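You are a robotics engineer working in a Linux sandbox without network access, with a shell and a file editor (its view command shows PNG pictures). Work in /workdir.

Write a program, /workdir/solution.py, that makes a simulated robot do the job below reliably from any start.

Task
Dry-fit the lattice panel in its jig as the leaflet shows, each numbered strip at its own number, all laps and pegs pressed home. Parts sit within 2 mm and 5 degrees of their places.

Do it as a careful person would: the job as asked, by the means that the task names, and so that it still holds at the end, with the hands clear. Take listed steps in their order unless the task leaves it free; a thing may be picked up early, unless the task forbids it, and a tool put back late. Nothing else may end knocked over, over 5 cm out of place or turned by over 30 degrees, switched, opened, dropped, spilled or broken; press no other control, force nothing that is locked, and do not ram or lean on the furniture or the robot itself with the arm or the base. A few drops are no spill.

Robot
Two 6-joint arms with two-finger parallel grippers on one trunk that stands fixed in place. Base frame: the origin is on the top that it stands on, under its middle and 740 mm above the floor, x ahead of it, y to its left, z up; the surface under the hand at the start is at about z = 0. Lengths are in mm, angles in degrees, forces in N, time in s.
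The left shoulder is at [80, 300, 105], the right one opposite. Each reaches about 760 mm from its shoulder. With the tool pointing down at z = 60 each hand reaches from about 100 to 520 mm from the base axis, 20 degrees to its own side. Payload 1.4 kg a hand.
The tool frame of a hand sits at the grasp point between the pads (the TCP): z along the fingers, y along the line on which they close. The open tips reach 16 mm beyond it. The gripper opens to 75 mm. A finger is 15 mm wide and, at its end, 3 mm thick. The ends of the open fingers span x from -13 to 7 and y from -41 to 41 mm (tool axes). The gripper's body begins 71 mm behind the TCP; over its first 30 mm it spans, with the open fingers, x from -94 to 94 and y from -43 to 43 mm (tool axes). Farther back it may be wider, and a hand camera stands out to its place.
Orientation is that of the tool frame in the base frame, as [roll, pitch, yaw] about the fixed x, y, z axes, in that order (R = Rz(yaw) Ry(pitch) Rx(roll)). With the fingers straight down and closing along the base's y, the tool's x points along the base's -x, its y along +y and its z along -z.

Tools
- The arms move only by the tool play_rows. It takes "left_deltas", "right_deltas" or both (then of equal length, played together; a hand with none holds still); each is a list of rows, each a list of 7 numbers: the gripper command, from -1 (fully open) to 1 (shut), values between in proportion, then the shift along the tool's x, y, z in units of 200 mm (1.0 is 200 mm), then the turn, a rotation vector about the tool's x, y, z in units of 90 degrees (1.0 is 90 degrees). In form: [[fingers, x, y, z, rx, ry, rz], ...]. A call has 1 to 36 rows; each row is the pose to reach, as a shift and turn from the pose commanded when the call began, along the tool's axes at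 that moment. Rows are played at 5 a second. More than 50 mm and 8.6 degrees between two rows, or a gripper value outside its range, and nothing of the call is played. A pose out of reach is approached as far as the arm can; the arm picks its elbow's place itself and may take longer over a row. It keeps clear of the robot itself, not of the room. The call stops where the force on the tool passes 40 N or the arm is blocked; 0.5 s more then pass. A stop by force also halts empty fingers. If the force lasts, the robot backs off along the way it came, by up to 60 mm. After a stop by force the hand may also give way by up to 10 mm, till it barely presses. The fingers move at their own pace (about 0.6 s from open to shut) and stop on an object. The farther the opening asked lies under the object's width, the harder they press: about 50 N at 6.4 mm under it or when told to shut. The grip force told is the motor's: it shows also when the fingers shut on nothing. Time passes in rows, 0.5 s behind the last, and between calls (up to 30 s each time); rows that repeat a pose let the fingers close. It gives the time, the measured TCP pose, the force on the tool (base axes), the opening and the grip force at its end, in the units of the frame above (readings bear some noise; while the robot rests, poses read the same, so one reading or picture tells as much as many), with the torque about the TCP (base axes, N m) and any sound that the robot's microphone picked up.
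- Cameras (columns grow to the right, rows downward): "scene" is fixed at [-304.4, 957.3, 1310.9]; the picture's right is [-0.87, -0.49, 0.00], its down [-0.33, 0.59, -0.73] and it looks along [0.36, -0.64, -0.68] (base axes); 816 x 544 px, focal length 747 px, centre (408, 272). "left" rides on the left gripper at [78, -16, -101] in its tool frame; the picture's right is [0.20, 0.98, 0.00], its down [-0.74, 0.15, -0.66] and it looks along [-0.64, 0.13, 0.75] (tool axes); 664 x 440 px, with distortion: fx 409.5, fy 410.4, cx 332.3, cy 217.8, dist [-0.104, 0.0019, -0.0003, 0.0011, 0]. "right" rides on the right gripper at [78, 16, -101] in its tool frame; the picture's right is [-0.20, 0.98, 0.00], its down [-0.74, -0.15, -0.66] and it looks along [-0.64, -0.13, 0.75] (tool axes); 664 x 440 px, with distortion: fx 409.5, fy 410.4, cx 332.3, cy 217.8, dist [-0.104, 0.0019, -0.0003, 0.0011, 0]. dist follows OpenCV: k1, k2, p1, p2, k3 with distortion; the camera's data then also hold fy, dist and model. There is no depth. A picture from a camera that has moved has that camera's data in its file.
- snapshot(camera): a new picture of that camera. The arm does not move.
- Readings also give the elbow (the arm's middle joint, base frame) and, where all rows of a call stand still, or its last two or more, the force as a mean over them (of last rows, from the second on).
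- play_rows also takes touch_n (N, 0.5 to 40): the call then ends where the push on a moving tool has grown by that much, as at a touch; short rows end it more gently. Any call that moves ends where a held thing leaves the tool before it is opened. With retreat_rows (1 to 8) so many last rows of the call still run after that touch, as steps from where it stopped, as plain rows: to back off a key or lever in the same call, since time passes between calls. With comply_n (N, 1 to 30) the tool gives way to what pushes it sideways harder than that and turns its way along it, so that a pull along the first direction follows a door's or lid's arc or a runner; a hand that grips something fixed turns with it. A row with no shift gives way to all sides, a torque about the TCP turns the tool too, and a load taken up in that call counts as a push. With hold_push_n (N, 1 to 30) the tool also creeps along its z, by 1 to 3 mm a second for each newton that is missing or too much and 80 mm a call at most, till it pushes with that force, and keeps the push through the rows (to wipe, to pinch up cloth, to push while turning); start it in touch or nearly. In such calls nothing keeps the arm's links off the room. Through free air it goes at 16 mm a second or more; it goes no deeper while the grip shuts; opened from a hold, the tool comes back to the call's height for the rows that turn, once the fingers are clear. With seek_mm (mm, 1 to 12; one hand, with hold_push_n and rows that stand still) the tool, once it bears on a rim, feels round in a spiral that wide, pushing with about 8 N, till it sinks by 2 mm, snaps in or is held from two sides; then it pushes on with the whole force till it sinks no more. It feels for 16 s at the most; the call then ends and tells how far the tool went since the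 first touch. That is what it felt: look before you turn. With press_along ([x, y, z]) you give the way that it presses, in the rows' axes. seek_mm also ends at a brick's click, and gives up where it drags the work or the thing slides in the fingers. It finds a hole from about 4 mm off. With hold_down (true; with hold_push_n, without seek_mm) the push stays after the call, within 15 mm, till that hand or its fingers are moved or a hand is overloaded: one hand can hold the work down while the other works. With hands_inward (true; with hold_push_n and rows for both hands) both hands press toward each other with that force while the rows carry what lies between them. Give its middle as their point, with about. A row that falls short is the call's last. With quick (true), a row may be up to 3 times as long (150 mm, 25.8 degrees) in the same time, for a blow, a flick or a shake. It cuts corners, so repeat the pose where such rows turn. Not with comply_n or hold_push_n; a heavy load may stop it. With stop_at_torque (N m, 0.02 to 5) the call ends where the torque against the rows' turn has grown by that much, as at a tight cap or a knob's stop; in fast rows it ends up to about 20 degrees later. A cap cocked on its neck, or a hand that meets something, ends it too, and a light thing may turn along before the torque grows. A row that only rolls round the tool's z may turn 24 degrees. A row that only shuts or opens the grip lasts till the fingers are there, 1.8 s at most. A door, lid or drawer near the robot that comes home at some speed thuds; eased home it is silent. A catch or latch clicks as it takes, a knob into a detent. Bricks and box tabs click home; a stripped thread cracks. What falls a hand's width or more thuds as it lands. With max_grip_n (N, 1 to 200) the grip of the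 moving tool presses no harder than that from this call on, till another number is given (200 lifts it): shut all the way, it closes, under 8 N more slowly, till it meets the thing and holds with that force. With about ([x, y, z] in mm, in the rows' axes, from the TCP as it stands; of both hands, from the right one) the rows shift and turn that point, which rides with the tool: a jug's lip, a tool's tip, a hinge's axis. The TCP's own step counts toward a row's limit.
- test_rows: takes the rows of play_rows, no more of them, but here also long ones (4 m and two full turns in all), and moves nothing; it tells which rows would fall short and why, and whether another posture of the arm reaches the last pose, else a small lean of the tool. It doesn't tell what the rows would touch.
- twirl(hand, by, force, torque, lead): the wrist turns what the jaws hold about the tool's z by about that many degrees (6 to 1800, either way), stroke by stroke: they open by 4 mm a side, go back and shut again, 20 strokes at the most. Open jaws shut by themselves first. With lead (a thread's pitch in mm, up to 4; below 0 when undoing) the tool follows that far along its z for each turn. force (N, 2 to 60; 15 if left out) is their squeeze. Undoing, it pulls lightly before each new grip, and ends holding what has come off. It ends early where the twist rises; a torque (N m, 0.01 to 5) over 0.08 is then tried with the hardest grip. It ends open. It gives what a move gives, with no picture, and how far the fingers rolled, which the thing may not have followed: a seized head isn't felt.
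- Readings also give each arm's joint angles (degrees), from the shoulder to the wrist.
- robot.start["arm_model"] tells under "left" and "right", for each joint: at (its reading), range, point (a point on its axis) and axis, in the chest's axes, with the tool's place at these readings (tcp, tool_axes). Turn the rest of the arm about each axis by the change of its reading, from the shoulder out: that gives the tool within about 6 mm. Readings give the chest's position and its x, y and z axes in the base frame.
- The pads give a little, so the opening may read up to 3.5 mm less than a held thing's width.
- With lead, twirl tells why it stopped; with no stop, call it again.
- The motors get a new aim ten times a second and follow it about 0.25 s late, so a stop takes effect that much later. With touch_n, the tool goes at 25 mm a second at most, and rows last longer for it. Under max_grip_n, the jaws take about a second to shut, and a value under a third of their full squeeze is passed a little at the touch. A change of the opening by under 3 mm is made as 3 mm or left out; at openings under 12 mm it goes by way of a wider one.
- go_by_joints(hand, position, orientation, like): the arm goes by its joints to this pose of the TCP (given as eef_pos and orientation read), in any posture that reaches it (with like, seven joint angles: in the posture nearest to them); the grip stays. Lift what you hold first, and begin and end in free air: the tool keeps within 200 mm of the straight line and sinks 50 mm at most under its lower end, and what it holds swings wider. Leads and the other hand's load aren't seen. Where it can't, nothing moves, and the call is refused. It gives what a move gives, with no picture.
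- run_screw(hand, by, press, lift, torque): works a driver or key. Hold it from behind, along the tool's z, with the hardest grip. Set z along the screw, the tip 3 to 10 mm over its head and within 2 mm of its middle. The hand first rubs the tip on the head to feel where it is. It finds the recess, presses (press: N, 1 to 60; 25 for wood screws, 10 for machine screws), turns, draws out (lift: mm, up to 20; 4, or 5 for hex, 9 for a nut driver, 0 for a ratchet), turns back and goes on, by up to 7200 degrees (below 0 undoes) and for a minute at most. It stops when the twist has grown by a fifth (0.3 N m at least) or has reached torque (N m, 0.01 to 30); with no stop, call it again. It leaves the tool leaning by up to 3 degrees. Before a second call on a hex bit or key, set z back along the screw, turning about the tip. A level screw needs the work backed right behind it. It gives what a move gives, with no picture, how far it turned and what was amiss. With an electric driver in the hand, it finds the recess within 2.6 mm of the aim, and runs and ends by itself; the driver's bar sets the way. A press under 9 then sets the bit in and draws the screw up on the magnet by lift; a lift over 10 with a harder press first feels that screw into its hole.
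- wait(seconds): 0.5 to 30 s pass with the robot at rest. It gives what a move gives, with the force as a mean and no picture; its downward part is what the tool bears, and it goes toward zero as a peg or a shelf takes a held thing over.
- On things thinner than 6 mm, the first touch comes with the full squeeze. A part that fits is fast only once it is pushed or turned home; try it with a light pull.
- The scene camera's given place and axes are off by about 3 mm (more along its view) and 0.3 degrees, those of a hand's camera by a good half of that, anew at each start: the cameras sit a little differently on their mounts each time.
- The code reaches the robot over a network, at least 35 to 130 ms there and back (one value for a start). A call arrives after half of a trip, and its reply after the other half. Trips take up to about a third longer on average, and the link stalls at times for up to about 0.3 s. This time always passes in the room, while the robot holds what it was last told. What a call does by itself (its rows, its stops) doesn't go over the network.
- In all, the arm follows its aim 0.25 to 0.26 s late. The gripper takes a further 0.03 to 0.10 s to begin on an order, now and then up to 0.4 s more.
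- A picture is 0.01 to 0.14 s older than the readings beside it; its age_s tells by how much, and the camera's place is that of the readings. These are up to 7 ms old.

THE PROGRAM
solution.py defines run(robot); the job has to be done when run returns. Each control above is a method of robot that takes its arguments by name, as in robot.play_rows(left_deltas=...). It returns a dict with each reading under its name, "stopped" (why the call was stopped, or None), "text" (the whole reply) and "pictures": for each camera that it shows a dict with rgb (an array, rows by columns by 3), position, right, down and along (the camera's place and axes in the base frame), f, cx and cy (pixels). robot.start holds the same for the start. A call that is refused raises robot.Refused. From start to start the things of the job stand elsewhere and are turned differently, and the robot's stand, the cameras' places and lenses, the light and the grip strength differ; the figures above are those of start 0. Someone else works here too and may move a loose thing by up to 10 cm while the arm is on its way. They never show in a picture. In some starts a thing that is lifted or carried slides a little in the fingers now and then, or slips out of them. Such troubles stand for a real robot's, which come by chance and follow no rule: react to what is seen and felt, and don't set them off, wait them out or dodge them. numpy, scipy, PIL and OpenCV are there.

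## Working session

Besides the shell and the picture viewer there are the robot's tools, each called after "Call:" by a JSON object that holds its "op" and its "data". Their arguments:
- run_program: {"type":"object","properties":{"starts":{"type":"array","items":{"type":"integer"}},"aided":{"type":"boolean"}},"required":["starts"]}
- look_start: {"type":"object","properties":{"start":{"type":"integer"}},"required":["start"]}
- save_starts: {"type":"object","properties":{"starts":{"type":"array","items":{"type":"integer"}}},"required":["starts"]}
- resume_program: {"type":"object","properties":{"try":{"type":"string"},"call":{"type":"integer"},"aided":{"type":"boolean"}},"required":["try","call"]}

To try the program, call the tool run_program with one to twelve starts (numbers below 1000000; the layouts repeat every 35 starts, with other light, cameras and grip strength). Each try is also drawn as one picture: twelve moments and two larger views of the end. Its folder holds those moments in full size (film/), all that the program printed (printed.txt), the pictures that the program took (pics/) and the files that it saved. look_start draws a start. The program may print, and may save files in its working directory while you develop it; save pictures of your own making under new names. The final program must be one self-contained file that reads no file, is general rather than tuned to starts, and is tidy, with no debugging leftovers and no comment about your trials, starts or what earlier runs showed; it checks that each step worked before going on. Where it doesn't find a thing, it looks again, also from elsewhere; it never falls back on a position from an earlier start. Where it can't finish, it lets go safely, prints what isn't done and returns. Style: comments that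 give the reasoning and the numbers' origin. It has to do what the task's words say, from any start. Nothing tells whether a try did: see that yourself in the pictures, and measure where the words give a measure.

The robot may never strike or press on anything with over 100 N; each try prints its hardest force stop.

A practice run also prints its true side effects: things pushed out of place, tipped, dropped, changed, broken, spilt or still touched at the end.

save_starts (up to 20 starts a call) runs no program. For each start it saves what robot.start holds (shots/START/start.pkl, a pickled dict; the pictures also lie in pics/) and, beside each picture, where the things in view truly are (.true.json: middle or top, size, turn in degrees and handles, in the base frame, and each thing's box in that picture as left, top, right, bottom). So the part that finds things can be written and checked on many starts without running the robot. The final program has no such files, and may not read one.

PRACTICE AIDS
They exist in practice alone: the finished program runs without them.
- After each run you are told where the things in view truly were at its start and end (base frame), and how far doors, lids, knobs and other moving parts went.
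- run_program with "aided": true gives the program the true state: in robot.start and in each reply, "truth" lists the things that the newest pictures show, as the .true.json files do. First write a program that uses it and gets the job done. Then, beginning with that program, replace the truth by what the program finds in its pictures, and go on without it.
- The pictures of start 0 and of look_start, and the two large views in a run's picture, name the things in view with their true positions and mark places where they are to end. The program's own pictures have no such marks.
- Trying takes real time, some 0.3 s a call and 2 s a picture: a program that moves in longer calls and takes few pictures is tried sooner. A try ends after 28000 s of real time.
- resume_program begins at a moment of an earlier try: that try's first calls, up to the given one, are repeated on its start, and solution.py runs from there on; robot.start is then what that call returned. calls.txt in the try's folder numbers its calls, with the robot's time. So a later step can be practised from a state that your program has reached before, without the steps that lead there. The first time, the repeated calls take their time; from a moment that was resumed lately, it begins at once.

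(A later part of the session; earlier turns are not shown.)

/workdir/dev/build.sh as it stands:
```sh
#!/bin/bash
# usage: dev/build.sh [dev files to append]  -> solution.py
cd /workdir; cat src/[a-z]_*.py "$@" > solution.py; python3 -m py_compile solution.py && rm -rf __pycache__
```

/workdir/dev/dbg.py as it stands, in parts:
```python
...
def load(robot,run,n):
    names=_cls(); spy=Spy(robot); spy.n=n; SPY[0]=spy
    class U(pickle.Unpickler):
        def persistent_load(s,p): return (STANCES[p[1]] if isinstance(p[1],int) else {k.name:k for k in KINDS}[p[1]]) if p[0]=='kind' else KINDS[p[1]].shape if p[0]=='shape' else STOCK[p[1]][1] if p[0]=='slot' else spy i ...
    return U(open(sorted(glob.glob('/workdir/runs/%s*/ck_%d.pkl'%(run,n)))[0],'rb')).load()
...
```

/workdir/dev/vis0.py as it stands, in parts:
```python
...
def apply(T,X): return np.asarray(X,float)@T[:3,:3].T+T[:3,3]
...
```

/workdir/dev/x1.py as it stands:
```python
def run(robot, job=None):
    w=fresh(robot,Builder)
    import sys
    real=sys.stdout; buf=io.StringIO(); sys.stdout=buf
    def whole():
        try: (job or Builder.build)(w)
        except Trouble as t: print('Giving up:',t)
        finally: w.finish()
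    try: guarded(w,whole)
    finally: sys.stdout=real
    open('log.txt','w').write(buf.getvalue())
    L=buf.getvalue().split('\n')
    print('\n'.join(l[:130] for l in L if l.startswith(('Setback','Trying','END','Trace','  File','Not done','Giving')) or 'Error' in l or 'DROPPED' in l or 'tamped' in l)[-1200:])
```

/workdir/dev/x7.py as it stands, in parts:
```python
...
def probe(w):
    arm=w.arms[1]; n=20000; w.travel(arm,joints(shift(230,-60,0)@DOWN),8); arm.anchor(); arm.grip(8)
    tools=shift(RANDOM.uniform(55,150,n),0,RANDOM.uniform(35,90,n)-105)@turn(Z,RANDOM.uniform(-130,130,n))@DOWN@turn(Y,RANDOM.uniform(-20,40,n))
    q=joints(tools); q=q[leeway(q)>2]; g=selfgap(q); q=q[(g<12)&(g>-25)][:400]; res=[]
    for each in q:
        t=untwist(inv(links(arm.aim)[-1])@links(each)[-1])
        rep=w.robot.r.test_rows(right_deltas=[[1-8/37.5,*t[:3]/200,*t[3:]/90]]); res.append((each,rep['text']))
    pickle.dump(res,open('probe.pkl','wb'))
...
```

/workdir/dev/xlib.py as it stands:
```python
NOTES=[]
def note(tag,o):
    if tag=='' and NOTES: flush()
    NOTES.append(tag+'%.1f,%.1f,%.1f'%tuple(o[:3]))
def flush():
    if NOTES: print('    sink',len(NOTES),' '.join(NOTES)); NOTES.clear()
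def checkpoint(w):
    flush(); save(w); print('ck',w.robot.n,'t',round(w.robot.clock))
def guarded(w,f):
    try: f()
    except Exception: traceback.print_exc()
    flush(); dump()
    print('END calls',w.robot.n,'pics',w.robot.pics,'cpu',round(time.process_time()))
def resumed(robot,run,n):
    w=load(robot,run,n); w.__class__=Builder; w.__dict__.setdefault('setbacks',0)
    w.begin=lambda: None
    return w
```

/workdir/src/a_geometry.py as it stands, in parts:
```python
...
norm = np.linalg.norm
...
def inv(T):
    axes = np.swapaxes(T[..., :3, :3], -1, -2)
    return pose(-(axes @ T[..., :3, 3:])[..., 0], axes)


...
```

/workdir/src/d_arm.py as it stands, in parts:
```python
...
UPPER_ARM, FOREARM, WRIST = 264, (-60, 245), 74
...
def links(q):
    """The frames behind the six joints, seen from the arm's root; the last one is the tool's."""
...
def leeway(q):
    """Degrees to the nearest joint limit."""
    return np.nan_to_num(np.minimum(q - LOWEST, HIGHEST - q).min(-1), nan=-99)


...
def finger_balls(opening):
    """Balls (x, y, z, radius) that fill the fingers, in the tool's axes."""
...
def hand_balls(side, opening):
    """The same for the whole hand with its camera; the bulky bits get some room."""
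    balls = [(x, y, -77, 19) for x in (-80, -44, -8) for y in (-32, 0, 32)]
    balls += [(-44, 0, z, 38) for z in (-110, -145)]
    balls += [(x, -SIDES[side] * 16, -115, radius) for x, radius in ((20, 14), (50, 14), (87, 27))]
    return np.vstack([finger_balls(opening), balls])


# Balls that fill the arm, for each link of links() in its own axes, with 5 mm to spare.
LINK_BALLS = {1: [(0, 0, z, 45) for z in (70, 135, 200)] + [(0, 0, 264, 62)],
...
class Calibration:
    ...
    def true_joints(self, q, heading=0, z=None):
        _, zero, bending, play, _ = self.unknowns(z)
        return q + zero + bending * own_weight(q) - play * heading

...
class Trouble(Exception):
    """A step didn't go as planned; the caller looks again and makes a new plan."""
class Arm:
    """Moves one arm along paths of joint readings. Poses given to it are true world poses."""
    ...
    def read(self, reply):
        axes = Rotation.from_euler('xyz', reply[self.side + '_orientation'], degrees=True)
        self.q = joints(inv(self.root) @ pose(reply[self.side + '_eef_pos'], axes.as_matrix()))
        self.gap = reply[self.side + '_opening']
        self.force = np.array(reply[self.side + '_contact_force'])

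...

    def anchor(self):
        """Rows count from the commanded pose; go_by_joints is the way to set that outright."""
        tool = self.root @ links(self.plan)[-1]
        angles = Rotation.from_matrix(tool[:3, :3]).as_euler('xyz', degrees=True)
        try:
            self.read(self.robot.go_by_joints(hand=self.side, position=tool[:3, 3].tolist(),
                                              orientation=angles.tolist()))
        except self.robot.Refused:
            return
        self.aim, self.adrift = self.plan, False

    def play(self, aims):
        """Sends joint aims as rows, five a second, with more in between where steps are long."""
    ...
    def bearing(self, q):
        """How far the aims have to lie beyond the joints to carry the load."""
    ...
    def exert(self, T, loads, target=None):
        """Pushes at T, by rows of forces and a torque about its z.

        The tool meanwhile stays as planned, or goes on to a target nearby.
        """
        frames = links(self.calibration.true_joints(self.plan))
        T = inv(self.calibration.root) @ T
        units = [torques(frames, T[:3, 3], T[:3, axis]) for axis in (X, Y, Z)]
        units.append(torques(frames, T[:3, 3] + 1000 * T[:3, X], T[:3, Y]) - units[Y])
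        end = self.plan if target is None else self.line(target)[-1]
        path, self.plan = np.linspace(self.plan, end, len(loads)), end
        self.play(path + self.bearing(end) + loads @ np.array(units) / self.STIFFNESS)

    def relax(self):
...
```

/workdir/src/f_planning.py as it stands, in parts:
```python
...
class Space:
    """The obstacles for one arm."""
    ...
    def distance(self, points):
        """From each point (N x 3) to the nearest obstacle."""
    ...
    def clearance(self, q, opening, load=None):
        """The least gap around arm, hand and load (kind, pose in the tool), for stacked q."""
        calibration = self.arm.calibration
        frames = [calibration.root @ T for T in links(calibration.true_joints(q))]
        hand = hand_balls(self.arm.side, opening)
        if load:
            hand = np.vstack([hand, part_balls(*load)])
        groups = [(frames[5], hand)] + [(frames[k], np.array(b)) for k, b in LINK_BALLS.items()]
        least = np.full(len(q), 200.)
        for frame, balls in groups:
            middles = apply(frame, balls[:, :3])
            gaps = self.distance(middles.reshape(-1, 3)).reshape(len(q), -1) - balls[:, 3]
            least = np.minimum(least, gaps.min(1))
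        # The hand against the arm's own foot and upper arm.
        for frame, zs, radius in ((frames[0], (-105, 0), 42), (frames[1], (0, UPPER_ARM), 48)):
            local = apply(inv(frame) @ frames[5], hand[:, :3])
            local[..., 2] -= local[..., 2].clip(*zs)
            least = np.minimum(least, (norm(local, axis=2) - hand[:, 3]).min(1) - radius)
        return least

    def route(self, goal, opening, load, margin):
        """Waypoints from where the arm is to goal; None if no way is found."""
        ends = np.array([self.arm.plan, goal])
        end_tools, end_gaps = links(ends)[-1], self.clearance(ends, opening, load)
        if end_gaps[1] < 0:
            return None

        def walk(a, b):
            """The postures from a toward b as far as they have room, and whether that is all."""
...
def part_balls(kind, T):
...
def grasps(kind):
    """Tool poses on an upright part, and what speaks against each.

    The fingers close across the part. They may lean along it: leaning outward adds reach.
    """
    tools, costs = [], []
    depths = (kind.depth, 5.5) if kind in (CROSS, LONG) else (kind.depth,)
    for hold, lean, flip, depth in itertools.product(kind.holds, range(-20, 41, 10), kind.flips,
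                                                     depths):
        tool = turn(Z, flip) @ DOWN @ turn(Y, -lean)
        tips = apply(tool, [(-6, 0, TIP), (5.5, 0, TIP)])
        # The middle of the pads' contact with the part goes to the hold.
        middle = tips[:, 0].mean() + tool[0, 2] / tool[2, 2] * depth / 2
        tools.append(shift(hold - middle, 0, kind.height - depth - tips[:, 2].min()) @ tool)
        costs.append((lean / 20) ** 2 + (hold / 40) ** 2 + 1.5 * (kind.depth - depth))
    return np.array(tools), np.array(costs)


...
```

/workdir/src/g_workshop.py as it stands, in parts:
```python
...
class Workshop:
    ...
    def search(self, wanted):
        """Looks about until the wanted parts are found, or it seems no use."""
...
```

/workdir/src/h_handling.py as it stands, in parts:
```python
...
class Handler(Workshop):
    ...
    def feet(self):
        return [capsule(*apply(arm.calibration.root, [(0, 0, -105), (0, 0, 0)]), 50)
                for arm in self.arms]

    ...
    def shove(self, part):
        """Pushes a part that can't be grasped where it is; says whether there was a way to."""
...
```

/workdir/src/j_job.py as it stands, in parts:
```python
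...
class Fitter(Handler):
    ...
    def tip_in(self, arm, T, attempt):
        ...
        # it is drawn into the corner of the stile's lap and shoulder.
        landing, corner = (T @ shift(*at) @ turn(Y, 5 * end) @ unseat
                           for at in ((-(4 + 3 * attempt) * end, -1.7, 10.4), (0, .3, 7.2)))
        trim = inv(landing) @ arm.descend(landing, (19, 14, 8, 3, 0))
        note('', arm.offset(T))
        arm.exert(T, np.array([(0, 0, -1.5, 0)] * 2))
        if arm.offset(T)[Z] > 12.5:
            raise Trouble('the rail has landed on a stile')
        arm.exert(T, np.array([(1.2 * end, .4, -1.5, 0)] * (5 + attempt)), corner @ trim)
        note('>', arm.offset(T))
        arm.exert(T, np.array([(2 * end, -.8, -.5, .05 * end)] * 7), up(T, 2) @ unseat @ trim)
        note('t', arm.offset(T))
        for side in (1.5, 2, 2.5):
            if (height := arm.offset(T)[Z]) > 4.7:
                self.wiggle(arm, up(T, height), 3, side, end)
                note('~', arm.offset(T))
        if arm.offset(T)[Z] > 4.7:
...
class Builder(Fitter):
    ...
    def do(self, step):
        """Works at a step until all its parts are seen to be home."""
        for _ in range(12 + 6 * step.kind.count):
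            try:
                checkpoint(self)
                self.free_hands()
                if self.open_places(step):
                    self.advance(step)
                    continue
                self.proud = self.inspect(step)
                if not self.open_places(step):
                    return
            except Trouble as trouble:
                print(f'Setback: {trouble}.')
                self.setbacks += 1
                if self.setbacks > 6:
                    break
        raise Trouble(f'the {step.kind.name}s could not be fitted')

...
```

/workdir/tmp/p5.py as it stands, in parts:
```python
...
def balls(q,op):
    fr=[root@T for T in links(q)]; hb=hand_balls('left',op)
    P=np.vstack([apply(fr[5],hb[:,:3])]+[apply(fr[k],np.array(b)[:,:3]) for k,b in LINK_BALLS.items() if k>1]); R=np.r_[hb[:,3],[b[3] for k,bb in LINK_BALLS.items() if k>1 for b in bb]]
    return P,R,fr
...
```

```bash
cd /workdir
cat > tmp/q8.py <<'EOF'
exec(open('/workdir/dev/lib.py').read())
import re
R=pickle.load(open('/workdir/runs/030_start22/probe.pkl','rb'))
q=np.array([r[0] for r in R]); bad=np.array(['short' in r[1] for r in R]); short=np.array([float((re.search(r'short by ([\d.]+)',r[1]) or [0,0])[1]) for r in R])
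fr=links(q); hand=hand_balls('right',8); groups={'fing':slice(0,72),'plate':slice(72,81),'wrist':slice(81,83),'brack':slice(83,85),'cam':slice(85,86)}
G={}
for nm,frame,zs,r in (('foot',fr[0],(-105,0),42),('upper',fr[1],(0,264),48)):
    local=apply(inv(frame)@fr[5],hand[:,:3]); local[...,2]-=local[...,2].clip(*zs); g=norm(local,axis=2)-hand[:,3]-r
    for k,s in groups.items(): G[nm,k]=g[:,s].min(1)
A=np.array(list(G.values())); which=A.argmin(0); m=A.min(0)
for i,k in enumerate(G):
    s=which==i
    if s.any(): print(k,s.sum(),'ok',np.percentile(m[s&~bad],[0,10,50]) if (s&~bad).any() else None,'bad',(s&bad).sum(),np.percentile(m[s&bad],[50,90,100]) if (s&bad).any() else None)
print({k:round(v[~bad].min(),1) for k,v in G.items()})
for lo in range(-25,12,4): s=(m>=lo)&(m<lo+4); print(lo,s.sum(),bad[s].sum())
EOF
python3 tmp/q8.py
```

```text
('upper', 'fing') 26 ok [1.58 1.64 2.88] bad 19 [-16.07  -6.76  -0.76]
('upper', 'plate') 203 ok [-16.35 -10.33   0.57] bad 81 [-17.47  -9.78  -4.82]
('upper', 'cam') 171 ok [-23.71 -16.89  -5.07] bad 28 [-21.49 -12.26  -8.91]
{('foot', 'fing'): np.float64(12.9), ('foot', 'plate'): np.float64(6.4), ('foot', 'wrist'): np.float64(28.4), ('foot', 'brack'): np.float64(27.1), ('foot', 'cam'): np.float64(6.7), ('upper', 'fing'): np.float64(-3.5), ('upper', 'plate'): np.float64(-16.3), ('upper', 'wrist'): np.float64(3.9), ('upper', 'brack'): np.float64(0.2), ('upper', 'cam'): np.float64(-23.7)}
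-25 46 37
-21 45 39
-17 32 17
-13 57 23
-9 53 10
-5 39 1
-1 47 1
3 42 0
7 31 0
11 8 0
```

```bash
cd /workdir && cat >> tmp/q8.py <<'EOF'
from scipy.optimize import minimize
loc=apply(inv(fr[1])@fr[5],hand[:,:3])
def gap(p):
    r1,r2,ef,ec,hy,cy=p
    rad=hand[:,3].copy(); rad[:72]+=ef; rad[83:]+=ec
    a=loc.copy(); a[...,1]-=cy; a[...,1]-=a[...,1].clip(-abs(hy),abs(hy))
    b=loc.copy(); b[...,2]-=b[...,2].clip(0,264)
    return np.minimum((norm(a,axis=2)-rad).min(1)-r1,(norm(b,axis=2)-rad).min(1)-r2)
for free in ([1,1,0,0,0,0],[1,1,1,1,0,0],[1,1,1,1,1,1]):
    free=np.array(free); x0=np.array([38,35,0,0,0,0.])
    r=min((minimize(lambda x: np.logaddexp(0,gap(x0+x*free)*np.where(bad,1,-1)/1.5).sum(),np.random.randn(6)*4,method='Powell') for _ in range(3)),key=lambda r:r.fun)
    g=gap(x0+r.x*free); print(x0+r.x*free,r.fun,'bad top',np.sort(g[bad])[-4:],'ok low',np.sort(g[~bad])[:4])
EOF
python3 tmp/q8.py | tail -3
```

```text
[39.15 26.8   0.    0.    0.    0.  ] 120.3964209311218 bad top [ 7.86  8.09  9.14 12.29] ok low [-7.5  -7.38 -6.85 -5.2 ]
[35.91 21.33 10.09  5.31  0.    0.  ] 81.57217267919998 bad top [ 3.16  7.27  9.31 12.46] ok low [-4.26 -4.14 -3.61 -2.34]
[35.93 21.44  9.88  5.19  0.    1.47] 80.84526201322046 bad top [ 3.23  6.96  9.31 12.46] ok low [-4.88 -3.73 -3.59 -2.34]
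```

```bash
cd /workdir && python3 - <<'EOF'
p='src/d_arm.py'; s=open(p).read()
s=s.replace('''# Balls that fill the arm,''','''def own_room(q, balls, radii=(36, 40, 35)):
    """The gap from balls that ride on the tool to the arm's own foot, shoulder and upper arm."""
    frames, gaps = links(q), []
    for link, zs, radius in zip((0, 1, 1), ((-105, 0), (0, 0), (0, UPPER_ARM)), radii):
        local = apply(inv(frames[link]) @ frames[5], balls[:, :3])
        local[..., 2] -= local[..., 2].clip(*zs)
        gaps.append((norm(local, axis=-1) - balls[:, 3]).min(-1) - radius)
    return np.min(gaps, 0)


# Balls that fill the arm,''')
s=s.replace('''    def anchor(self):''','''    def allowance(self, q, opening):
        """How much nearer to itself the robot lets the hand come; it is wary of the fingers."""
        return own_room(q, np.vstack([hand_balls(self.side, opening)[-14:],
                                      finger_balls(opening) + (0, 0, 0, 8)]))

    def anchor(self):''')
s=s.replace("""        self.play(path + self.bearing(end) + loads @ np.array(units) / self.STIFFNESS)
""","""        # The aims lie well beside the tool, so close to the robot the sideways push is cut back.
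        shares = np.c_[np.outer(np.linspace(1, 0, 6), (1, 1)), np.ones((6, 2))][:, None]
        aims = path + self.bearing(end) + shares * loads @ np.array(units) / self.STIFFNESS
        allowed = (self.allowance(aims, self.gap) > 0) & (leeway(aims) > -1)
        allowed[-1] = True
        self.play(aims[allowed.argmax(0), np.arange(len(loads))])
""")
open(p,'w').write(s)
p='src/f_planning.py'; s=open(p).read()
a=s.index("        # The hand against the arm's own foot"); b=s.index("    def route(")
s=s[:a]+'''        if load:
            least = np.minimum(least, own_room(true, part_balls(*load), (42, 48, 48)))
        # What the robot allows has a margin in it already.
        allowance = self.arm.allowance(np.stack([q, true]), opening).min(0)
        return np.minimum(least, 2 * allowance + 1)

'''+s[b:]
s=s.replace("""        calibration = self.arm.calibration
        frames = [calibration.root @ T for T in links(calibration.true_joints(q))]
""","""        true = self.arm.calibration.true_joints(q)
        frames = [self.arm.calibration.root @ T for T in links(true)]
""")
s=s.replace("range(-20, 41, 10), kind.flips","range(-30, 41, 10), kind.flips")
open(p,'w').write(s)
p='src/j_job.py'; s=open(p).read()
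s=s.replace('''        """Works at a step until all its parts are seen to be home."""
''','''        """Works at a step until all its parts are seen to be home."""
        for name, T in step.places.items():
            if Space(None, self.feet()).distance(part_balls(step.kind, T)[:, :3]).min() < -4:
                raise Trouble(f"an arm's foot stands in the place of the {name} {step.kind.name}")
''')
open(p,'w').write(s)
EOF
python3 tmp/q7.py | head -16;  cat >> tmp/q8.py <<'EOF'
a=Arm.__new__(Arm); a.side='right'; g=a.allowance(q,8); print(np.sort(g[bad])[-8:])
EOF
python3 tmp/q8.py | tail -1
```

```text
[ 0.13  0.07  0.83  2.86 -0.   -3.32] [ 67.86 -39.57] [[ inf  inf  inf  inf  inf  inf  inf  inf]
 [9.79  inf  inf  inf  inf  inf  inf  inf]] [[2.04 1.4  0.97 0.66 0.67 1.01 1.66 2.63]
 [2.62  inf  inf  inf  inf  inf  inf 2.29]]
[[  4.9   4.3   3.5   3.8 300.  -40.  -49.8  10.3 131.3  75.2   6.3  -5.1]
 [  3.5  11.    5.    5.5 285.  -35.  -58.9   3.  134.8  73.2   8.8 -10.6]
 [  3.5  11.    5.    4.4 285.  -40.  -59.7   8.3 133.4  74.3   9.5  -9.2]
 [  3.   11.    5.    6.5 285.  -30.  -58.   -2.4 136.3  72.    8.  -12.1]
 [  2.   11.    5.    7.5 285.  -25.  -56.9  -7.9 137.7  71.    7.1 -13.7]]
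[-0.3   0.54  0.54  0.45  0.57  1.83] [ 78.33 -42.62] [[ inf  inf  inf  inf  inf  inf  inf  inf]
 [3.29 2.12 1.34 1.33  inf  inf  inf  inf]] [[2.03 1.38 0.96 0.66 0.7  1.02 1.65 2.61]
 [3.43  inf  inf  inf  inf  inf  inf 2.29]]
[[ 14.3  13.4  13.   12.1 300.    0.  -38.  -31.7 144.   67.3  -1.3 -23.7]
 [ 19.4  14.6  11.6  11.  300.   -5.  -40.2 -25.9 142.2  68.    0.3 -21.5]
 [ 23.1  14.4  11.4   9.9 300.  -10.  -42.  -20.1 140.3  69.    1.7 -19.6]
 [ 13.7  19.7  16.8   9.6 285.  -10.  -48.6 -22.3 141.5  69.3   3.  -27.9]
 [ 25.8  15.2  12.4   8.6 300.  -15.  -43.5 -14.5 138.5  70.2   2.8 -17.9]]
[-1.59 -1.32 -0.99 -0.76  0.94  1.17  3.18  4.09]
```

```bash
cd /workdir && sed -i 's/(1.2 \* end, .4, -1.5, 0)/(1.2 * end, .8, -1.2, 0)/' src/j_job.py && dev/build.sh dev/dbg.py dev/xlib.py dev/x1.py && rm -rf tmp/src_ctx7 && cp -r src tmp/src_ctx7
```

```text
(no output)
```

Call:
{"op": "run_program", "data": {"starts": [4,14,15,16,18,19,21,23]}}

```text
start 4: the program ran to its end; ended at 1649 s after 738 calls; force stops 0; side effects: none; picture: runs/031_start4/film.png
truly, at the start (base frame, mm): frame stile middle [170.0, -106.0, 8.0], turned -2.0 degrees; frame rail middle [228.0, -333.0, 8.0], turned 129.0 degrees; frame stile middle [298.0, -176.0, 8.0], turned -176.0 degrees; frame rail middle [381.0, -292.0, 8.0], turned 137.0 degrees; numbered cross strip middle [126.0, 455.0, 9.0], turned 129.0 degrees; numbered cross strip middle [253.0, 405.0, 16.0], turned -90.0 degrees; numbered cross strip middle [294.0, 405.0, 16.0], turned -90.0 degrees; numbered cross strip middle [335.0, 405.0, 16.0], turned -90.0 degrees; numbered cross strip middle [376.0, 405.0, 16.0], turned -90.0 degrees; numbered cross strip middle [417.0, 405.0, 16.0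], turned -90.0 degrees; numbered cross strip middle [590.0, 442.0, 9.0], turned -89.0 degrees; long notched strip middle [461.0, 115.0, 16.0], turned -90.0 degrees; long notched strip middle [499.0, 115.0, 16.0], turned -90.0 degrees; corner peg middle [267.0, 520.0, 23.0], turned -90.0 degrees; corner peg middle [312.0, 520.0, 23.0], turned -90.0 degrees; corner peg middle [357.0, 520.0, 23.0], turned -90.0 degrees
truly, at the end (base frame, mm): frame stile middle [377.0, 115.0, 20.0], turned 90.0 degrees; frame rail middle [310.0, -42.0, 20.0], turned 0.0 degrees; frame stile middle [243.0, 115.0, 20.0], turned -90.0 degrees; frame rail middle [310.0, 272.0, 20.0], turned -180.0 degrees; numbered cross strip middle [310.0, 115.0, 21.0], turned 0.0 degrees; numbered cross strip middle [310.0, 223.0, 21.0], turned 180.0 degrees; numbered cross strip middle [310.0, 43.0, 21.0], turned 180.0 degrees; numbered cross strip middle [310.0, 151.0, 21.0], turned 180.0 degrees; numbered cross strip middle [310.0, 7.0, 21.0], turned 180.0 degrees; numbered cross strip middle [310.0, 187.0, 21.0], turned 180.0 degrees; numbered cross strip middle [310.0, 79.0, 21.0], turned 180.0 degrees; long notched strip middle [328.0, 115.0, 21.0], turned -90.0 degrees; long notched strip middle [292.0, 115.0, 21.0], turned -90.0 degrees; corner peg middle [377.0, -42.0, 30.0], turned 179.0 degrees; corner peg middle [242.0, -42.0, 30.0], turned 165.0 degrees; corner peg middle [376.0, 272.0, 30.0], turned -120.0 degrees
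Setback: the fingers did not get down beside the cross strip.
    622 tamped peg 0 -0.52
    632 tamped peg 0 -0.48
    722 tamped peg 0 -0.59
    732 tamped peg 0 -0.07
END calls 738 pics 121 cpu 77

start 14: the program ran to its end; ended at 5250 s after 1469 calls; force stops 0; side effects: none; picture: runs/031_start14/film.png
truly, at the start (base frame, mm): frame stile middle [270.0, -378.0, 8.0], turned -1.0 degrees; frame stile middle [281.0, -432.0, 8.0], turned 0.0 degrees; frame rail middle [527.0, -487.0, 8.0], turned -176.0 degrees; numbered cross strip middle [62.0, 143.0, 9.0], turned -165.0 degrees; numbered cross strip middle [203.0, 155.0, 16.0], turned -90.0 degrees; numbered cross strip middle [244.0, 155.0, 16.0], turned -90.0 degrees; numbered cross strip middle [285.0, 155.0, 16.0], turned -90.0 degrees; numbered cross strip middle [326.0, 155.0, 16.0], turned -90.0 degrees; numbered cross strip middle [367.0, 155.0, 16.0], turned -90.0 degrees; numbered cross strip middle [408.0, 155.0, 16.0], turned -90.0 degrees; long notched strip middle [411.0, -135.0, 16.0], turned -90.0 degrees; long notched strip middle [449.0, -135.0, 16.0], turned -90.0 degrees; corner peg middle [217.0, 270.0, 23.0], turned -90.0 degrees; corner peg middle [262.0, 270.0, 23.0], turned -90.0 degrees; corner peg middle [307.0, 270.0, 23.0], turned -90.0 degrees; corner peg middle [352.0, 270.0, 23.0], turned -90.0 degrees
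truly, at the end (base frame, mm): frame stile middle [327.0, -135.0, 20.0], turned 90.0 degrees; frame rail middle [357.0, -379.0, 8.0], turned 0.0 degrees; frame stile middle [119.0, 115.0, 8.0], turned -87.0 degrees; frame rail middle [246.0, 57.0, 26.0], turned 115.0 degrees; numbered cross strip middle [45.0, 141.0, 9.0], turned -163.0 degrees; numbered cross strip middle [209.0, 157.0, 15.0], turned -91.0 degrees; numbered cross strip middle [246.0, 157.0, 16.0], turned -90.0 degrees; numbered cross strip middle [285.0, 155.0, 16.0], turned -90.0 degrees; numbered cross strip middle [326.0, 155.0, 16.0], turned -90.0 degrees; long notched strip middle [411.0, -135.0, 16.0], turned -90.0 degrees; long notched strip middle [449.0, -135.0, 16.0], turned -90.0 degrees; corner peg middle [424.0, -379.0, 18.0], turned 134.0 degrees; corner peg middle [127.0, -43.0, 21.0], turned -121.0 degrees; corner peg middle [290.0, -379.0, 18.0], turned 104.0 degrees; hold-down arm middle [205.0, 538.0, 16.0], turned -90.0 degrees; star knob middle [310.0, 528.0, 12.0], turned -90.0 degrees
Setback: the right arm was stopped: stopped in row 9 (right hand): the held thing left the tool; the commanded pose is now the mea
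    104 DROPPED rail [  35.72 -217.29   49.9    -0.11   -0.52  -10.77]
Setback: the right arm was stopped: at its reach.
Setback: the peg is not where it was.
Setback: the peg is not where it was.
Setback: the right arm was stopped: at its reach.
Setback: no peg is found that can be brought to its place.
Setback: no peg is found that can be brought to its place.
Setback: no peg is found that can be brought to its place.
Setback: no peg is found that can be brought to its place.
Setback: no peg is found that can be brought to its place.
Setback: no peg is found that can be brought to its place.
Giving up: the pegs could not be fitted
Not done: peg (near right), peg (near left), cross strip (1), cross strip (2), cross strip (3), cross strip (4), cross strip (5), 
END calls 1469 pics 458 cpu 1010

start 15: the program ran to its end; ended at 1488 s after 682 calls; force stops 0; side effects: none; picture: runs/031_start15/film.png
truly, at the start (base frame, mm): frame stile middle [208.0, -639.0, 8.0], turned -174.0 degrees; frame rail middle [263.0, -540.0, 8.0], turned -12.0 degrees; frame stile middle [282.0, -453.0, 8.0], turned -3.0 degrees; frame rail middle [575.0, -532.0, 8.0], turned 32.0 degrees; numbered cross strip middle [161.0, 75.0, 9.0], turned -58.0 degrees; numbered cross strip middle [253.0, 105.0, 16.0], turned -90.0 degrees; numbered cross strip middle [294.0, 105.0, 16.0], turned -90.0 degrees; numbered cross strip middle [335.0, 105.0, 16.0], turned -90.0 degrees; numbered cross strip middle [376.0, 105.0, 16.0], turned -90.0 degrees; numbered cross strip middle [417.0, 105.0, 16.0], turned -90.0 degrees; numbered cross strip middle [458.0, 105.0, 16.0], turned -90.0 degrees; long notched strip middle [461.0, -185.0, 16.0], turned -90.0 degrees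; long notched strip middle [499.0, -185.0, 16.0], turned -90.0 degrees; corner peg middle [357.0, 220.0, 23.0], turned -90.0 degrees; corner peg middle [402.0, 220.0, 23.0], turned -90.0 degrees; star knob middle [360.0, 478.0, 12.0], turned -90.0 degrees
truly, at the end (base frame, mm): frame stile middle [243.0, -185.0, 20.0], turned -90.0 degrees; frame rail middle [310.0, -342.0, 20.0], turned 0.0 degrees; frame stile middle [377.0, -185.0, 20.0], turned 90.0 degrees; frame rail middle [309.0, -28.0, 20.0], turned 180.0 degrees; numbered cross strip middle [310.0, -186.0, 21.0], turned 180.0 degrees; numbered cross strip middle [309.0, -78.0, 21.0], turned -180.0 degrees; numbered cross strip middle [310.0, -258.0, 21.0], turned -180.0 degrees; numbered cross strip middle [309.0, -150.0, 21.0], turned -180.0 degrees; numbered cross strip middle [310.0, -294.0, 21.0], turned -180.0 degrees; numbered cross strip middle [309.0, -114.0, 21.0], turned 0.0 degrees; numbered cross strip middle [310.0, -222.0, 21.0], turned -180.0 degrees; long notched strip middle [328.0, -185.0, 21.0], turned -90.0 degrees; long notched strip middle [292.0, -185.0, 21.0], turned -90.0 degrees; corner peg middle [377.0, -342.0, 30.0], turned -135.0 degrees; corner peg middle [377.0, -28.0, 30.0], turned -122.0 degrees; corner peg middle [242.0, -28.0, 30.0], turned -135.0 degrees
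    330 tamped peg 0 -0.22
    552 tamped peg 0 -0.07
    651 tamped stile 138.4 0.34
    661 tamped peg 0 0.09
    671 tamped peg 0 -0.18
END calls 682 pics 109 cpu 73

start 16: the program ran to its end; ended at 1575 s after 719 calls; force stops 0; side effects: none; picture: runs/031_start16/film.png
truly, at the start (base frame, mm): frame stile middle [251.0, -428.0, 8.0], turned 6.0 degrees; frame rail middle [85.0, -571.0, 8.0], turned 8.0 degrees; frame stile middle [360.0, -496.0, 8.0], turned 0.0 degrees; frame rail middle [329.0, -622.0, 8.0], turned -62.0 degrees; numbered cross strip middle [83.0, 63.0, 9.0], turned -98.0 degrees; numbered cross strip middle [253.0, 105.0, 16.0], turned -90.0 degrees; numbered cross strip middle [294.0, 105.0, 16.0], turned -90.0 degrees; numbered cross strip middle [335.0, 105.0, 16.0], turned -90.0 degrees; numbered cross strip middle [379.0, 187.0, 9.0], turned 171.0 degrees; numbered cross strip middle [417.0, 105.0, 16.0], turned -90.0 degrees; numbered cross strip middle [458.0, 105.0, 16.0], turned -90.0 degrees; long notched strip middle [461.0, -185.0, 16.0], turned -90.0 degrees; long notched strip middle [499.0, -185.0, 16.0], turned -90.0 degrees; corner peg middle [267.0, 220.0, 23.0], turned -90.0 degrees; corner peg middle [312.0, 220.0, 23.0], turned -90.0 degrees; corner peg middle [357.0, 220.0, 23.0], turned -90.0 degrees
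truly, at the end (base frame, mm): frame stile middle [377.0, -185.0, 20.0], turned 90.0 degrees; frame rail middle [310.0, -342.0, 20.0], turned 0.0 degrees; frame stile middle [243.0, -185.0, 20.0], turned -90.0 degrees; frame rail middle [309.0, -28.0, 20.0], turned 180.0 degrees; numbered cross strip middle [309.0, -185.0, 21.0], turned -180.0 degrees; numbered cross strip middle [309.0, -77.0, 21.0], turned 0.0 degrees; numbered cross strip middle [309.0, -257.0, 21.0], turned -180.0 degrees; numbered cross strip middle [309.0, -149.0, 21.0], turned -180.0 degrees; numbered cross strip middle [310.0, -293.0, 21.0], turned 0.0 degrees; numbered cross strip middle [309.0, -113.0, 21.0], turned 0.0 degrees; numbered cross strip middle [309.0, -221.0, 21.0], turned -180.0 degrees; long notched strip middle [328.0, -185.0, 21.0], turned -90.0 degrees; long notched strip middle [291.0, -186.0, 21.0], turned -90.0 degrees; corner peg middle [376.0, -342.0, 30.0], turned -149.0 degrees; corner peg middle [376.0, -28.0, 30.0], turned -122.0 degrees; corner peg middle [242.0, -28.0, 30.0], turned -134.0 degrees
    344 tamped peg 0 0.39
    571 tamped peg 0 -0.67
    582 tamped peg 0 -0.3
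Trying again, as the long strip is stuck 12 mm over its place.
    713 tamped peg 0 -0.31
END calls 719 pics 111 cpu 84

start 18: the program ran to its end; ended at 1567 s after 728 calls; force stops 0; side effects: none; picture: runs/031_start18/film.png
truly, at the start (base frame, mm): frame stile middle [328.0, -333.0, 8.0], turned 2.0 degrees; frame rail middle [248.0, -535.0, 8.0], turned 4.0 degrees; frame stile middle [323.0, -437.0, 8.0], turned 2.0 degrees; frame rail middle [599.0, -550.0, 8.0], turned 9.0 degrees; numbered cross strip middle [161.0, 311.0, 9.0], turned -74.0 degrees; numbered cross strip middle [253.0, 205.0, 16.0], turned -90.0 degrees; numbered cross strip middle [294.0, 205.0, 16.0], turned -90.0 degrees; numbered cross strip middle [335.0, 205.0, 16.0], turned -90.0 degrees; numbered cross strip middle [376.0, 205.0, 16.0], turned -90.0 degrees; numbered cross strip middle [417.0, 205.0, 16.0], turned -90.0 degrees; numbered cross strip middle [458.0, 205.0, 16.0], turned -90.0 degrees; long notched strip middle [461.0, -85.0, 16.0], turned -90.0 degrees; long notched strip middle [499.0, -85.0, 16.0], turned -90.0 degrees; corner peg middle [267.0, 320.0, 23.0], turned -90.0 degrees; corner peg middle [312.0, 320.0, 23.0], turned -90.0 degrees; corner peg middle [357.0, 320.0, 23.0], turned -90.0 degrees
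truly, at the end (base frame, mm): frame stile middle [377.0, -85.0, 20.0], turned 90.0 degrees; frame rail middle [309.0, -242.0, 20.0], turned 0.0 degrees; frame stile middle [243.0, -85.0, 20.0], turned -90.0 degrees; frame rail middle [309.0, 72.0, 20.0], turned 180.0 degrees; numbered cross strip middle [309.0, -158.0, 21.0], turned -180.0 degrees; numbered cross strip middle [309.0, -194.0, 21.0], turned 0.0 degrees; numbered cross strip middle [309.0, -122.0, 21.0], turned 0.0 degrees; long notched strip middle [328.0, -85.0, 21.0], turned -90.0 degrees; long notched strip middle [291.0, -86.0, 21.0], turned -90.0 degrees; corner peg middle [242.0, 72.0, 30.0], turned -45.0 degrees; corner peg middle [242.0, -242.0, 30.0], turned -122.0 degrees; star knob middle [360.0, 578.0, 12.0], turned -90.0 degrees; star knob middle [435.0, 578.0, 12.0], turned -90.0 degrees
Setback: the left arm was stopped: at its reach.
Setback: the left arm was stopped: at its reach.
Setback: the left arm was stopped: at its reach.
Setback: the left arm was stopped: at its reach.
Setback: the peg is not where it was.
    415 tamped peg 0 -0.94
    624 tamped peg 0 -1.14
    723 tamped peg 0 -0.08
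END calls 728 pics 117 cpu 115

start 19: the program ran to its end; ended at 2421 s after 706 calls; force stops 0; side effects: none; picture: runs/031_start19/film.png
truly, at the start (base frame, mm): frame stile middle [234.0, -476.0, 8.0], turned 8.0 degrees; frame rail middle [95.0, -698.0, 8.0], turned -57.0 degrees; frame stile middle [351.0, -555.0, 8.0], turned -2.0 degrees; frame rail middle [430.0, -678.0, 8.0], turned 80.0 degrees; numbered cross strip middle [59.0, 113.0, 9.0], turned 154.0 degrees; numbered cross strip middle [203.0, 55.0, 16.0], turned -90.0 degrees; numbered cross strip middle [244.0, 55.0, 16.0], turned -90.0 degrees; numbered cross strip middle [285.0, 55.0, 16.0], turned -90.0 degrees; numbered cross strip middle [326.0, 55.0, 16.0], turned -90.0 degrees; numbered cross strip middle [367.0, 55.0, 16.0], turned -90.0 degrees; numbered cross strip middle [408.0, 55.0, 16.0], turned -90.0 degrees; long notched strip middle [411.0, -235.0, 16.0], turned -90.0 degrees; long notched strip middle [449.0, -235.0, 16.0], turned -90.0 degrees; corner peg middle [217.0, 170.0, 23.0], turned -90.0 degrees; corner peg middle [262.0, 170.0, 23.0], turned -90.0 degrees; corner peg middle [307.0, 170.0, 23.0], turned -90.0 degrees
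truly, at the end (base frame, mm): frame stile middle [327.0, -235.0, 20.0], turned 90.0 degrees; frame rail middle [453.0, -411.0, 19.0], turned 49.0 degrees; frame stile middle [226.0, 46.0, 28.0], turned 15.0 degrees; frame rail middle [166.0, 72.0, 23.0], turned -160.0 degrees; numbered cross strip middle [198.0, 56.0, 15.0], turned -90.0 degrees; numbered cross strip middle [237.0, 69.0, 15.0], turned -91.0 degrees; numbered cross strip middle [271.0, 63.0, 15.0], turned -84.0 degrees; numbered cross strip middle [326.0, 55.0, 16.0], turned -90.0 degrees; numbered cross strip middle [367.0, 55.0, 16.0], turned -90.0 degrees; numbered cross strip middle [408.0, 55.0, 16.0], turned -90.0 degrees; long notched strip middle [411.0, -235.0, 16.0], turned -90.0 degrees; long notched strip middle [449.0, -235.0, 16.0], turned -90.0 degrees; corner peg middle [494.0, -364.0, 43.0], turned -131.0 degrees; corner peg middle [226.0, 95.0, 39.0], turned -82.0 degrees; corner peg middle [102.0, 49.0, 23.0], turned 29.0 degrees; hold-down arm middle [205.0, 438.0, 16.0], turned -90.0 degrees
Setback: the right arm was stopped: stopped in row 6 (right hand): the held thing left the tool; the commanded pose is now the mea
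    61 DROPPED stile [67.14  1.11 30.92  0.15 -0.2  89.92]
Setback: the right arm was stopped: at its reach.
Setback: something is in the way of the peg.
Setback: the peg is not where it was.
Setback: the right arm was stopped: at its reach.
Setback: the right arm was stopped: stopped in row 10 (right hand): the arm was blocked; the commanded pose is now the measured on
Setback: something is in the way of the peg.
Setback: the peg is not where it was.
Setback: no peg is found that can be brought to its place.
Setback: no peg is found that can be brought to its place.
Setback: no peg is found that can be brought to its place.
Giving up: the pegs could not be fitted
Not done: peg (near right), cross strip (1), cross strip (2), cross strip (3), cross strip (4), cross strip (5), cross strip (6), 
END calls 706 pics 183 cpu 598

start 21: the program ran to its end; ended at 1023 s after 393 calls; force stops 0; side effects: none; picture: runs/031_start21/film.png
truly, at the start (base frame, mm): frame stile middle [271.0, -441.0, 8.0], turned 1.0 degrees; frame rail middle [40.0, -544.0, 8.0], turned 76.0 degrees; frame stile middle [264.0, -504.0, 8.0], turned 0.0 degrees; frame rail middle [352.0, -662.0, 8.0], turned -128.0 degrees; numbered cross strip middle [-75.0, -68.0, 9.0], turned 96.0 degrees; numbered cross strip middle [67.0, -40.0, 9.0], turned 84.0 degrees; numbered cross strip middle [232.0, 13.0, 9.0], turned -177.0 degrees; numbered cross strip middle [235.0, 105.0, 16.0], turned -90.0 degrees; numbered cross strip middle [276.0, 105.0, 16.0], turned -90.0 degrees; numbered cross strip middle [317.0, 105.0, 16.0], turned -90.0 degrees; numbered cross strip middle [358.0, 105.0, 16.0], turned -90.0 degrees; long notched strip middle [361.0, -185.0, 16.0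], turned -90.0 degrees; long notched strip middle [399.0, -185.0, 16.0], turned -90.0 degrees; corner peg middle [167.0, 220.0, 23.0], turned -90.0 degrees; corner peg middle [212.0, 220.0, 23.0], turned -90.0 degrees; corner peg middle [257.0, 220.0, 23.0], turned -90.0 degrees
truly, at the end (base frame, mm): frame stile middle [277.0, -185.0, 20.0], turned 90.0 degrees; frame rail middle [209.0, -342.0, 20.0], turned 0.0 degrees; frame stile middle [143.0, -185.0, 20.0], turned -90.0 degrees; frame rail middle [210.0, -28.0, 20.0], turned -180.0 degrees; numbered cross strip middle [-75.0, -68.0, 9.0], turned 96.0 degrees; numbered cross strip middle [67.0, -40.0, 9.0], turned 84.0 degrees; numbered cross strip middle [232.0, 13.0, 9.0], turned -177.0 degrees; numbered cross strip middle [235.0, 105.0, 16.0], turned -90.0 degrees; numbered cross strip middle [276.0, 105.0, 16.0], turned -90.0 degrees; numbered cross strip middle [317.0, 105.0, 16.0], turned -90.0 degrees; numbered cross strip middle [358.0, 105.0, 16.0], turned -90.0 degrees; long notched strip middle [361.0, -185.0, 16.0], turned -90.0 degrees; long notched strip middle [399.0, -185.0, 16.0], turned -90.0 degrees; corner peg middle [142.0, -28.0, 30.0], turned -165.0 degrees; corner peg middle [276.0, -342.0, 30.0], turned 135.0 degrees; corner peg middle [277.0, -28.0, 30.0], turned -135.0 degrees
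Setback: the right arm was stopped: stopped in row 16 (right hand): the held thing left the tool; the commanded pose is now the me
    177 DROPPED rail [ -33.08 -293.75  283.56   15.11  -42.35 -122.81]
Setback: the rail is not where it was.
Setback: the peg is not where it was.
Setback: the peg is not where it was.
Setback: the peg is not where it was.
Setback: the peg is not where it was.
Setback: no peg is found that can be brought to its place.
Setback: no peg is found that can be brought to its place.
Setback: no peg is found that can be brought to its place.
Setback: no peg is found that can be brought to its place.
Setback: no peg is found that can be brought to its place.
Setback: no peg is found that can be brought to its place.
Setback: no peg is found that can be brought to its place.
Giving up: the pegs could not be fitted
Not done: peg (near right), cross strip (1), cross strip (2), cross strip (3), cross strip (4), cross strip (5), cross strip (6), 
END calls 393 pics 70 cpu 130

start 23: the program ran to its end; ended at 758 s after 321 calls; force stops 0; side effects: none; picture: runs/031_start23/film.png
truly, at the start (base frame, mm): frame stile middle [286.0, -426.0, 8.0], turned 3.0 degrees; frame rail middle [22.0, -554.0, 8.0], turned 111.0 degrees; frame stile middle [338.0, -508.0, 8.0], turned 179.0 degrees; frame rail middle [239.0, -644.0, 8.0], turned 101.0 degrees; numbered cross strip middle [-36.0, 74.0, 9.0], turned -170.0 degrees; numbered cross strip middle [67.0, 175.0, 9.0], turned 0.0 degrees; numbered cross strip middle [194.0, 105.0, 16.0], turned -90.0 degrees; numbered cross strip middle [235.0, 105.0, 16.0], turned -90.0 degrees; numbered cross strip middle [276.0, 105.0, 16.0], turned -90.0 degrees; numbered cross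 strip middle [317.0, 105.0, 16.0], turned -90.0 degrees; numbered cross strip middle [358.0, 105.0, 16.0], turned -90.0 degrees; long notched strip middle [361.0, -185.0, 16.0], turned -90.0 degrees; long notched strip middle [399.0, -185.0, 16.0], turned -90.0 degrees; corner peg middle [168.0, 220.0, 23.0], turned -90.0 degrees; corner peg middle [213.0, 220.0, 23.0], turned -90.0 degrees; corner peg middle [258.0, 220.0, 23.0], turned -90.0 degrees
truly, at the end (base frame, mm): frame stile middle [277.0, -185.0, 20.0], turned 90.0 degrees; frame rail middle [209.0, -342.0, 20.0], turned 0.0 degrees; frame stile middle [143.0, -185.0, 20.0], turned -90.0 degrees; frame rail middle [210.0, -28.0, 20.0], turned 180.0 degrees; numbered cross strip middle [-36.0, 74.0, 9.0], turned -170.0 degrees; numbered cross strip middle [67.0, 175.0, 9.0], turned 0.0 degrees; numbered cross strip middle [194.0, 105.0, 16.0], turned -90.0 degrees; numbered cross strip middle [235.0, 105.0, 16.0], turned -90.0 degrees; numbered cross strip middle [276.0, 105.0, 16.0], turned -90.0 degrees; numbered cross strip middle [317.0, 105.0, 16.0], turned -90.0 degrees; numbered cross strip middle [358.0, 105.0, 16.0], turned -90.0 degrees; long notched strip middle [361.0, -185.0, 16.0], turned -90.0 degrees; long notched strip middle [399.0, -185.0, 16.0], turned -90.0 degrees; corner peg middle [276.0, -28.0, 30.0], turned -135.0 degrees; corner peg middle [142.0, -28.0, 30.0], turned -150.0 degrees
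Trying again, as the rail has caught on a stile.
Setback: the peg is not where it was.
Setback: the peg is not where it was.
Setback: the peg is not where it was.
Setback: no peg is found that can be brought to its place.
Setback: no peg is found that can be brought to its place.
Setback: no peg is found that can be brought to its place.
Setback: no peg is found that can be brought to its place.
Setback: no peg is found that can be brought to its place.
Setback: no peg is found that can be brought to its place.
Setback: no peg is found that can be brought to its place.
Giving up: the pegs could not be fitted
Not done: peg (near right), cross strip (1), cross strip (2), cross strip (3), cross strip (4), cross strip (5), cross strip (6), 
END calls 321 pics 56 cpu 57
```

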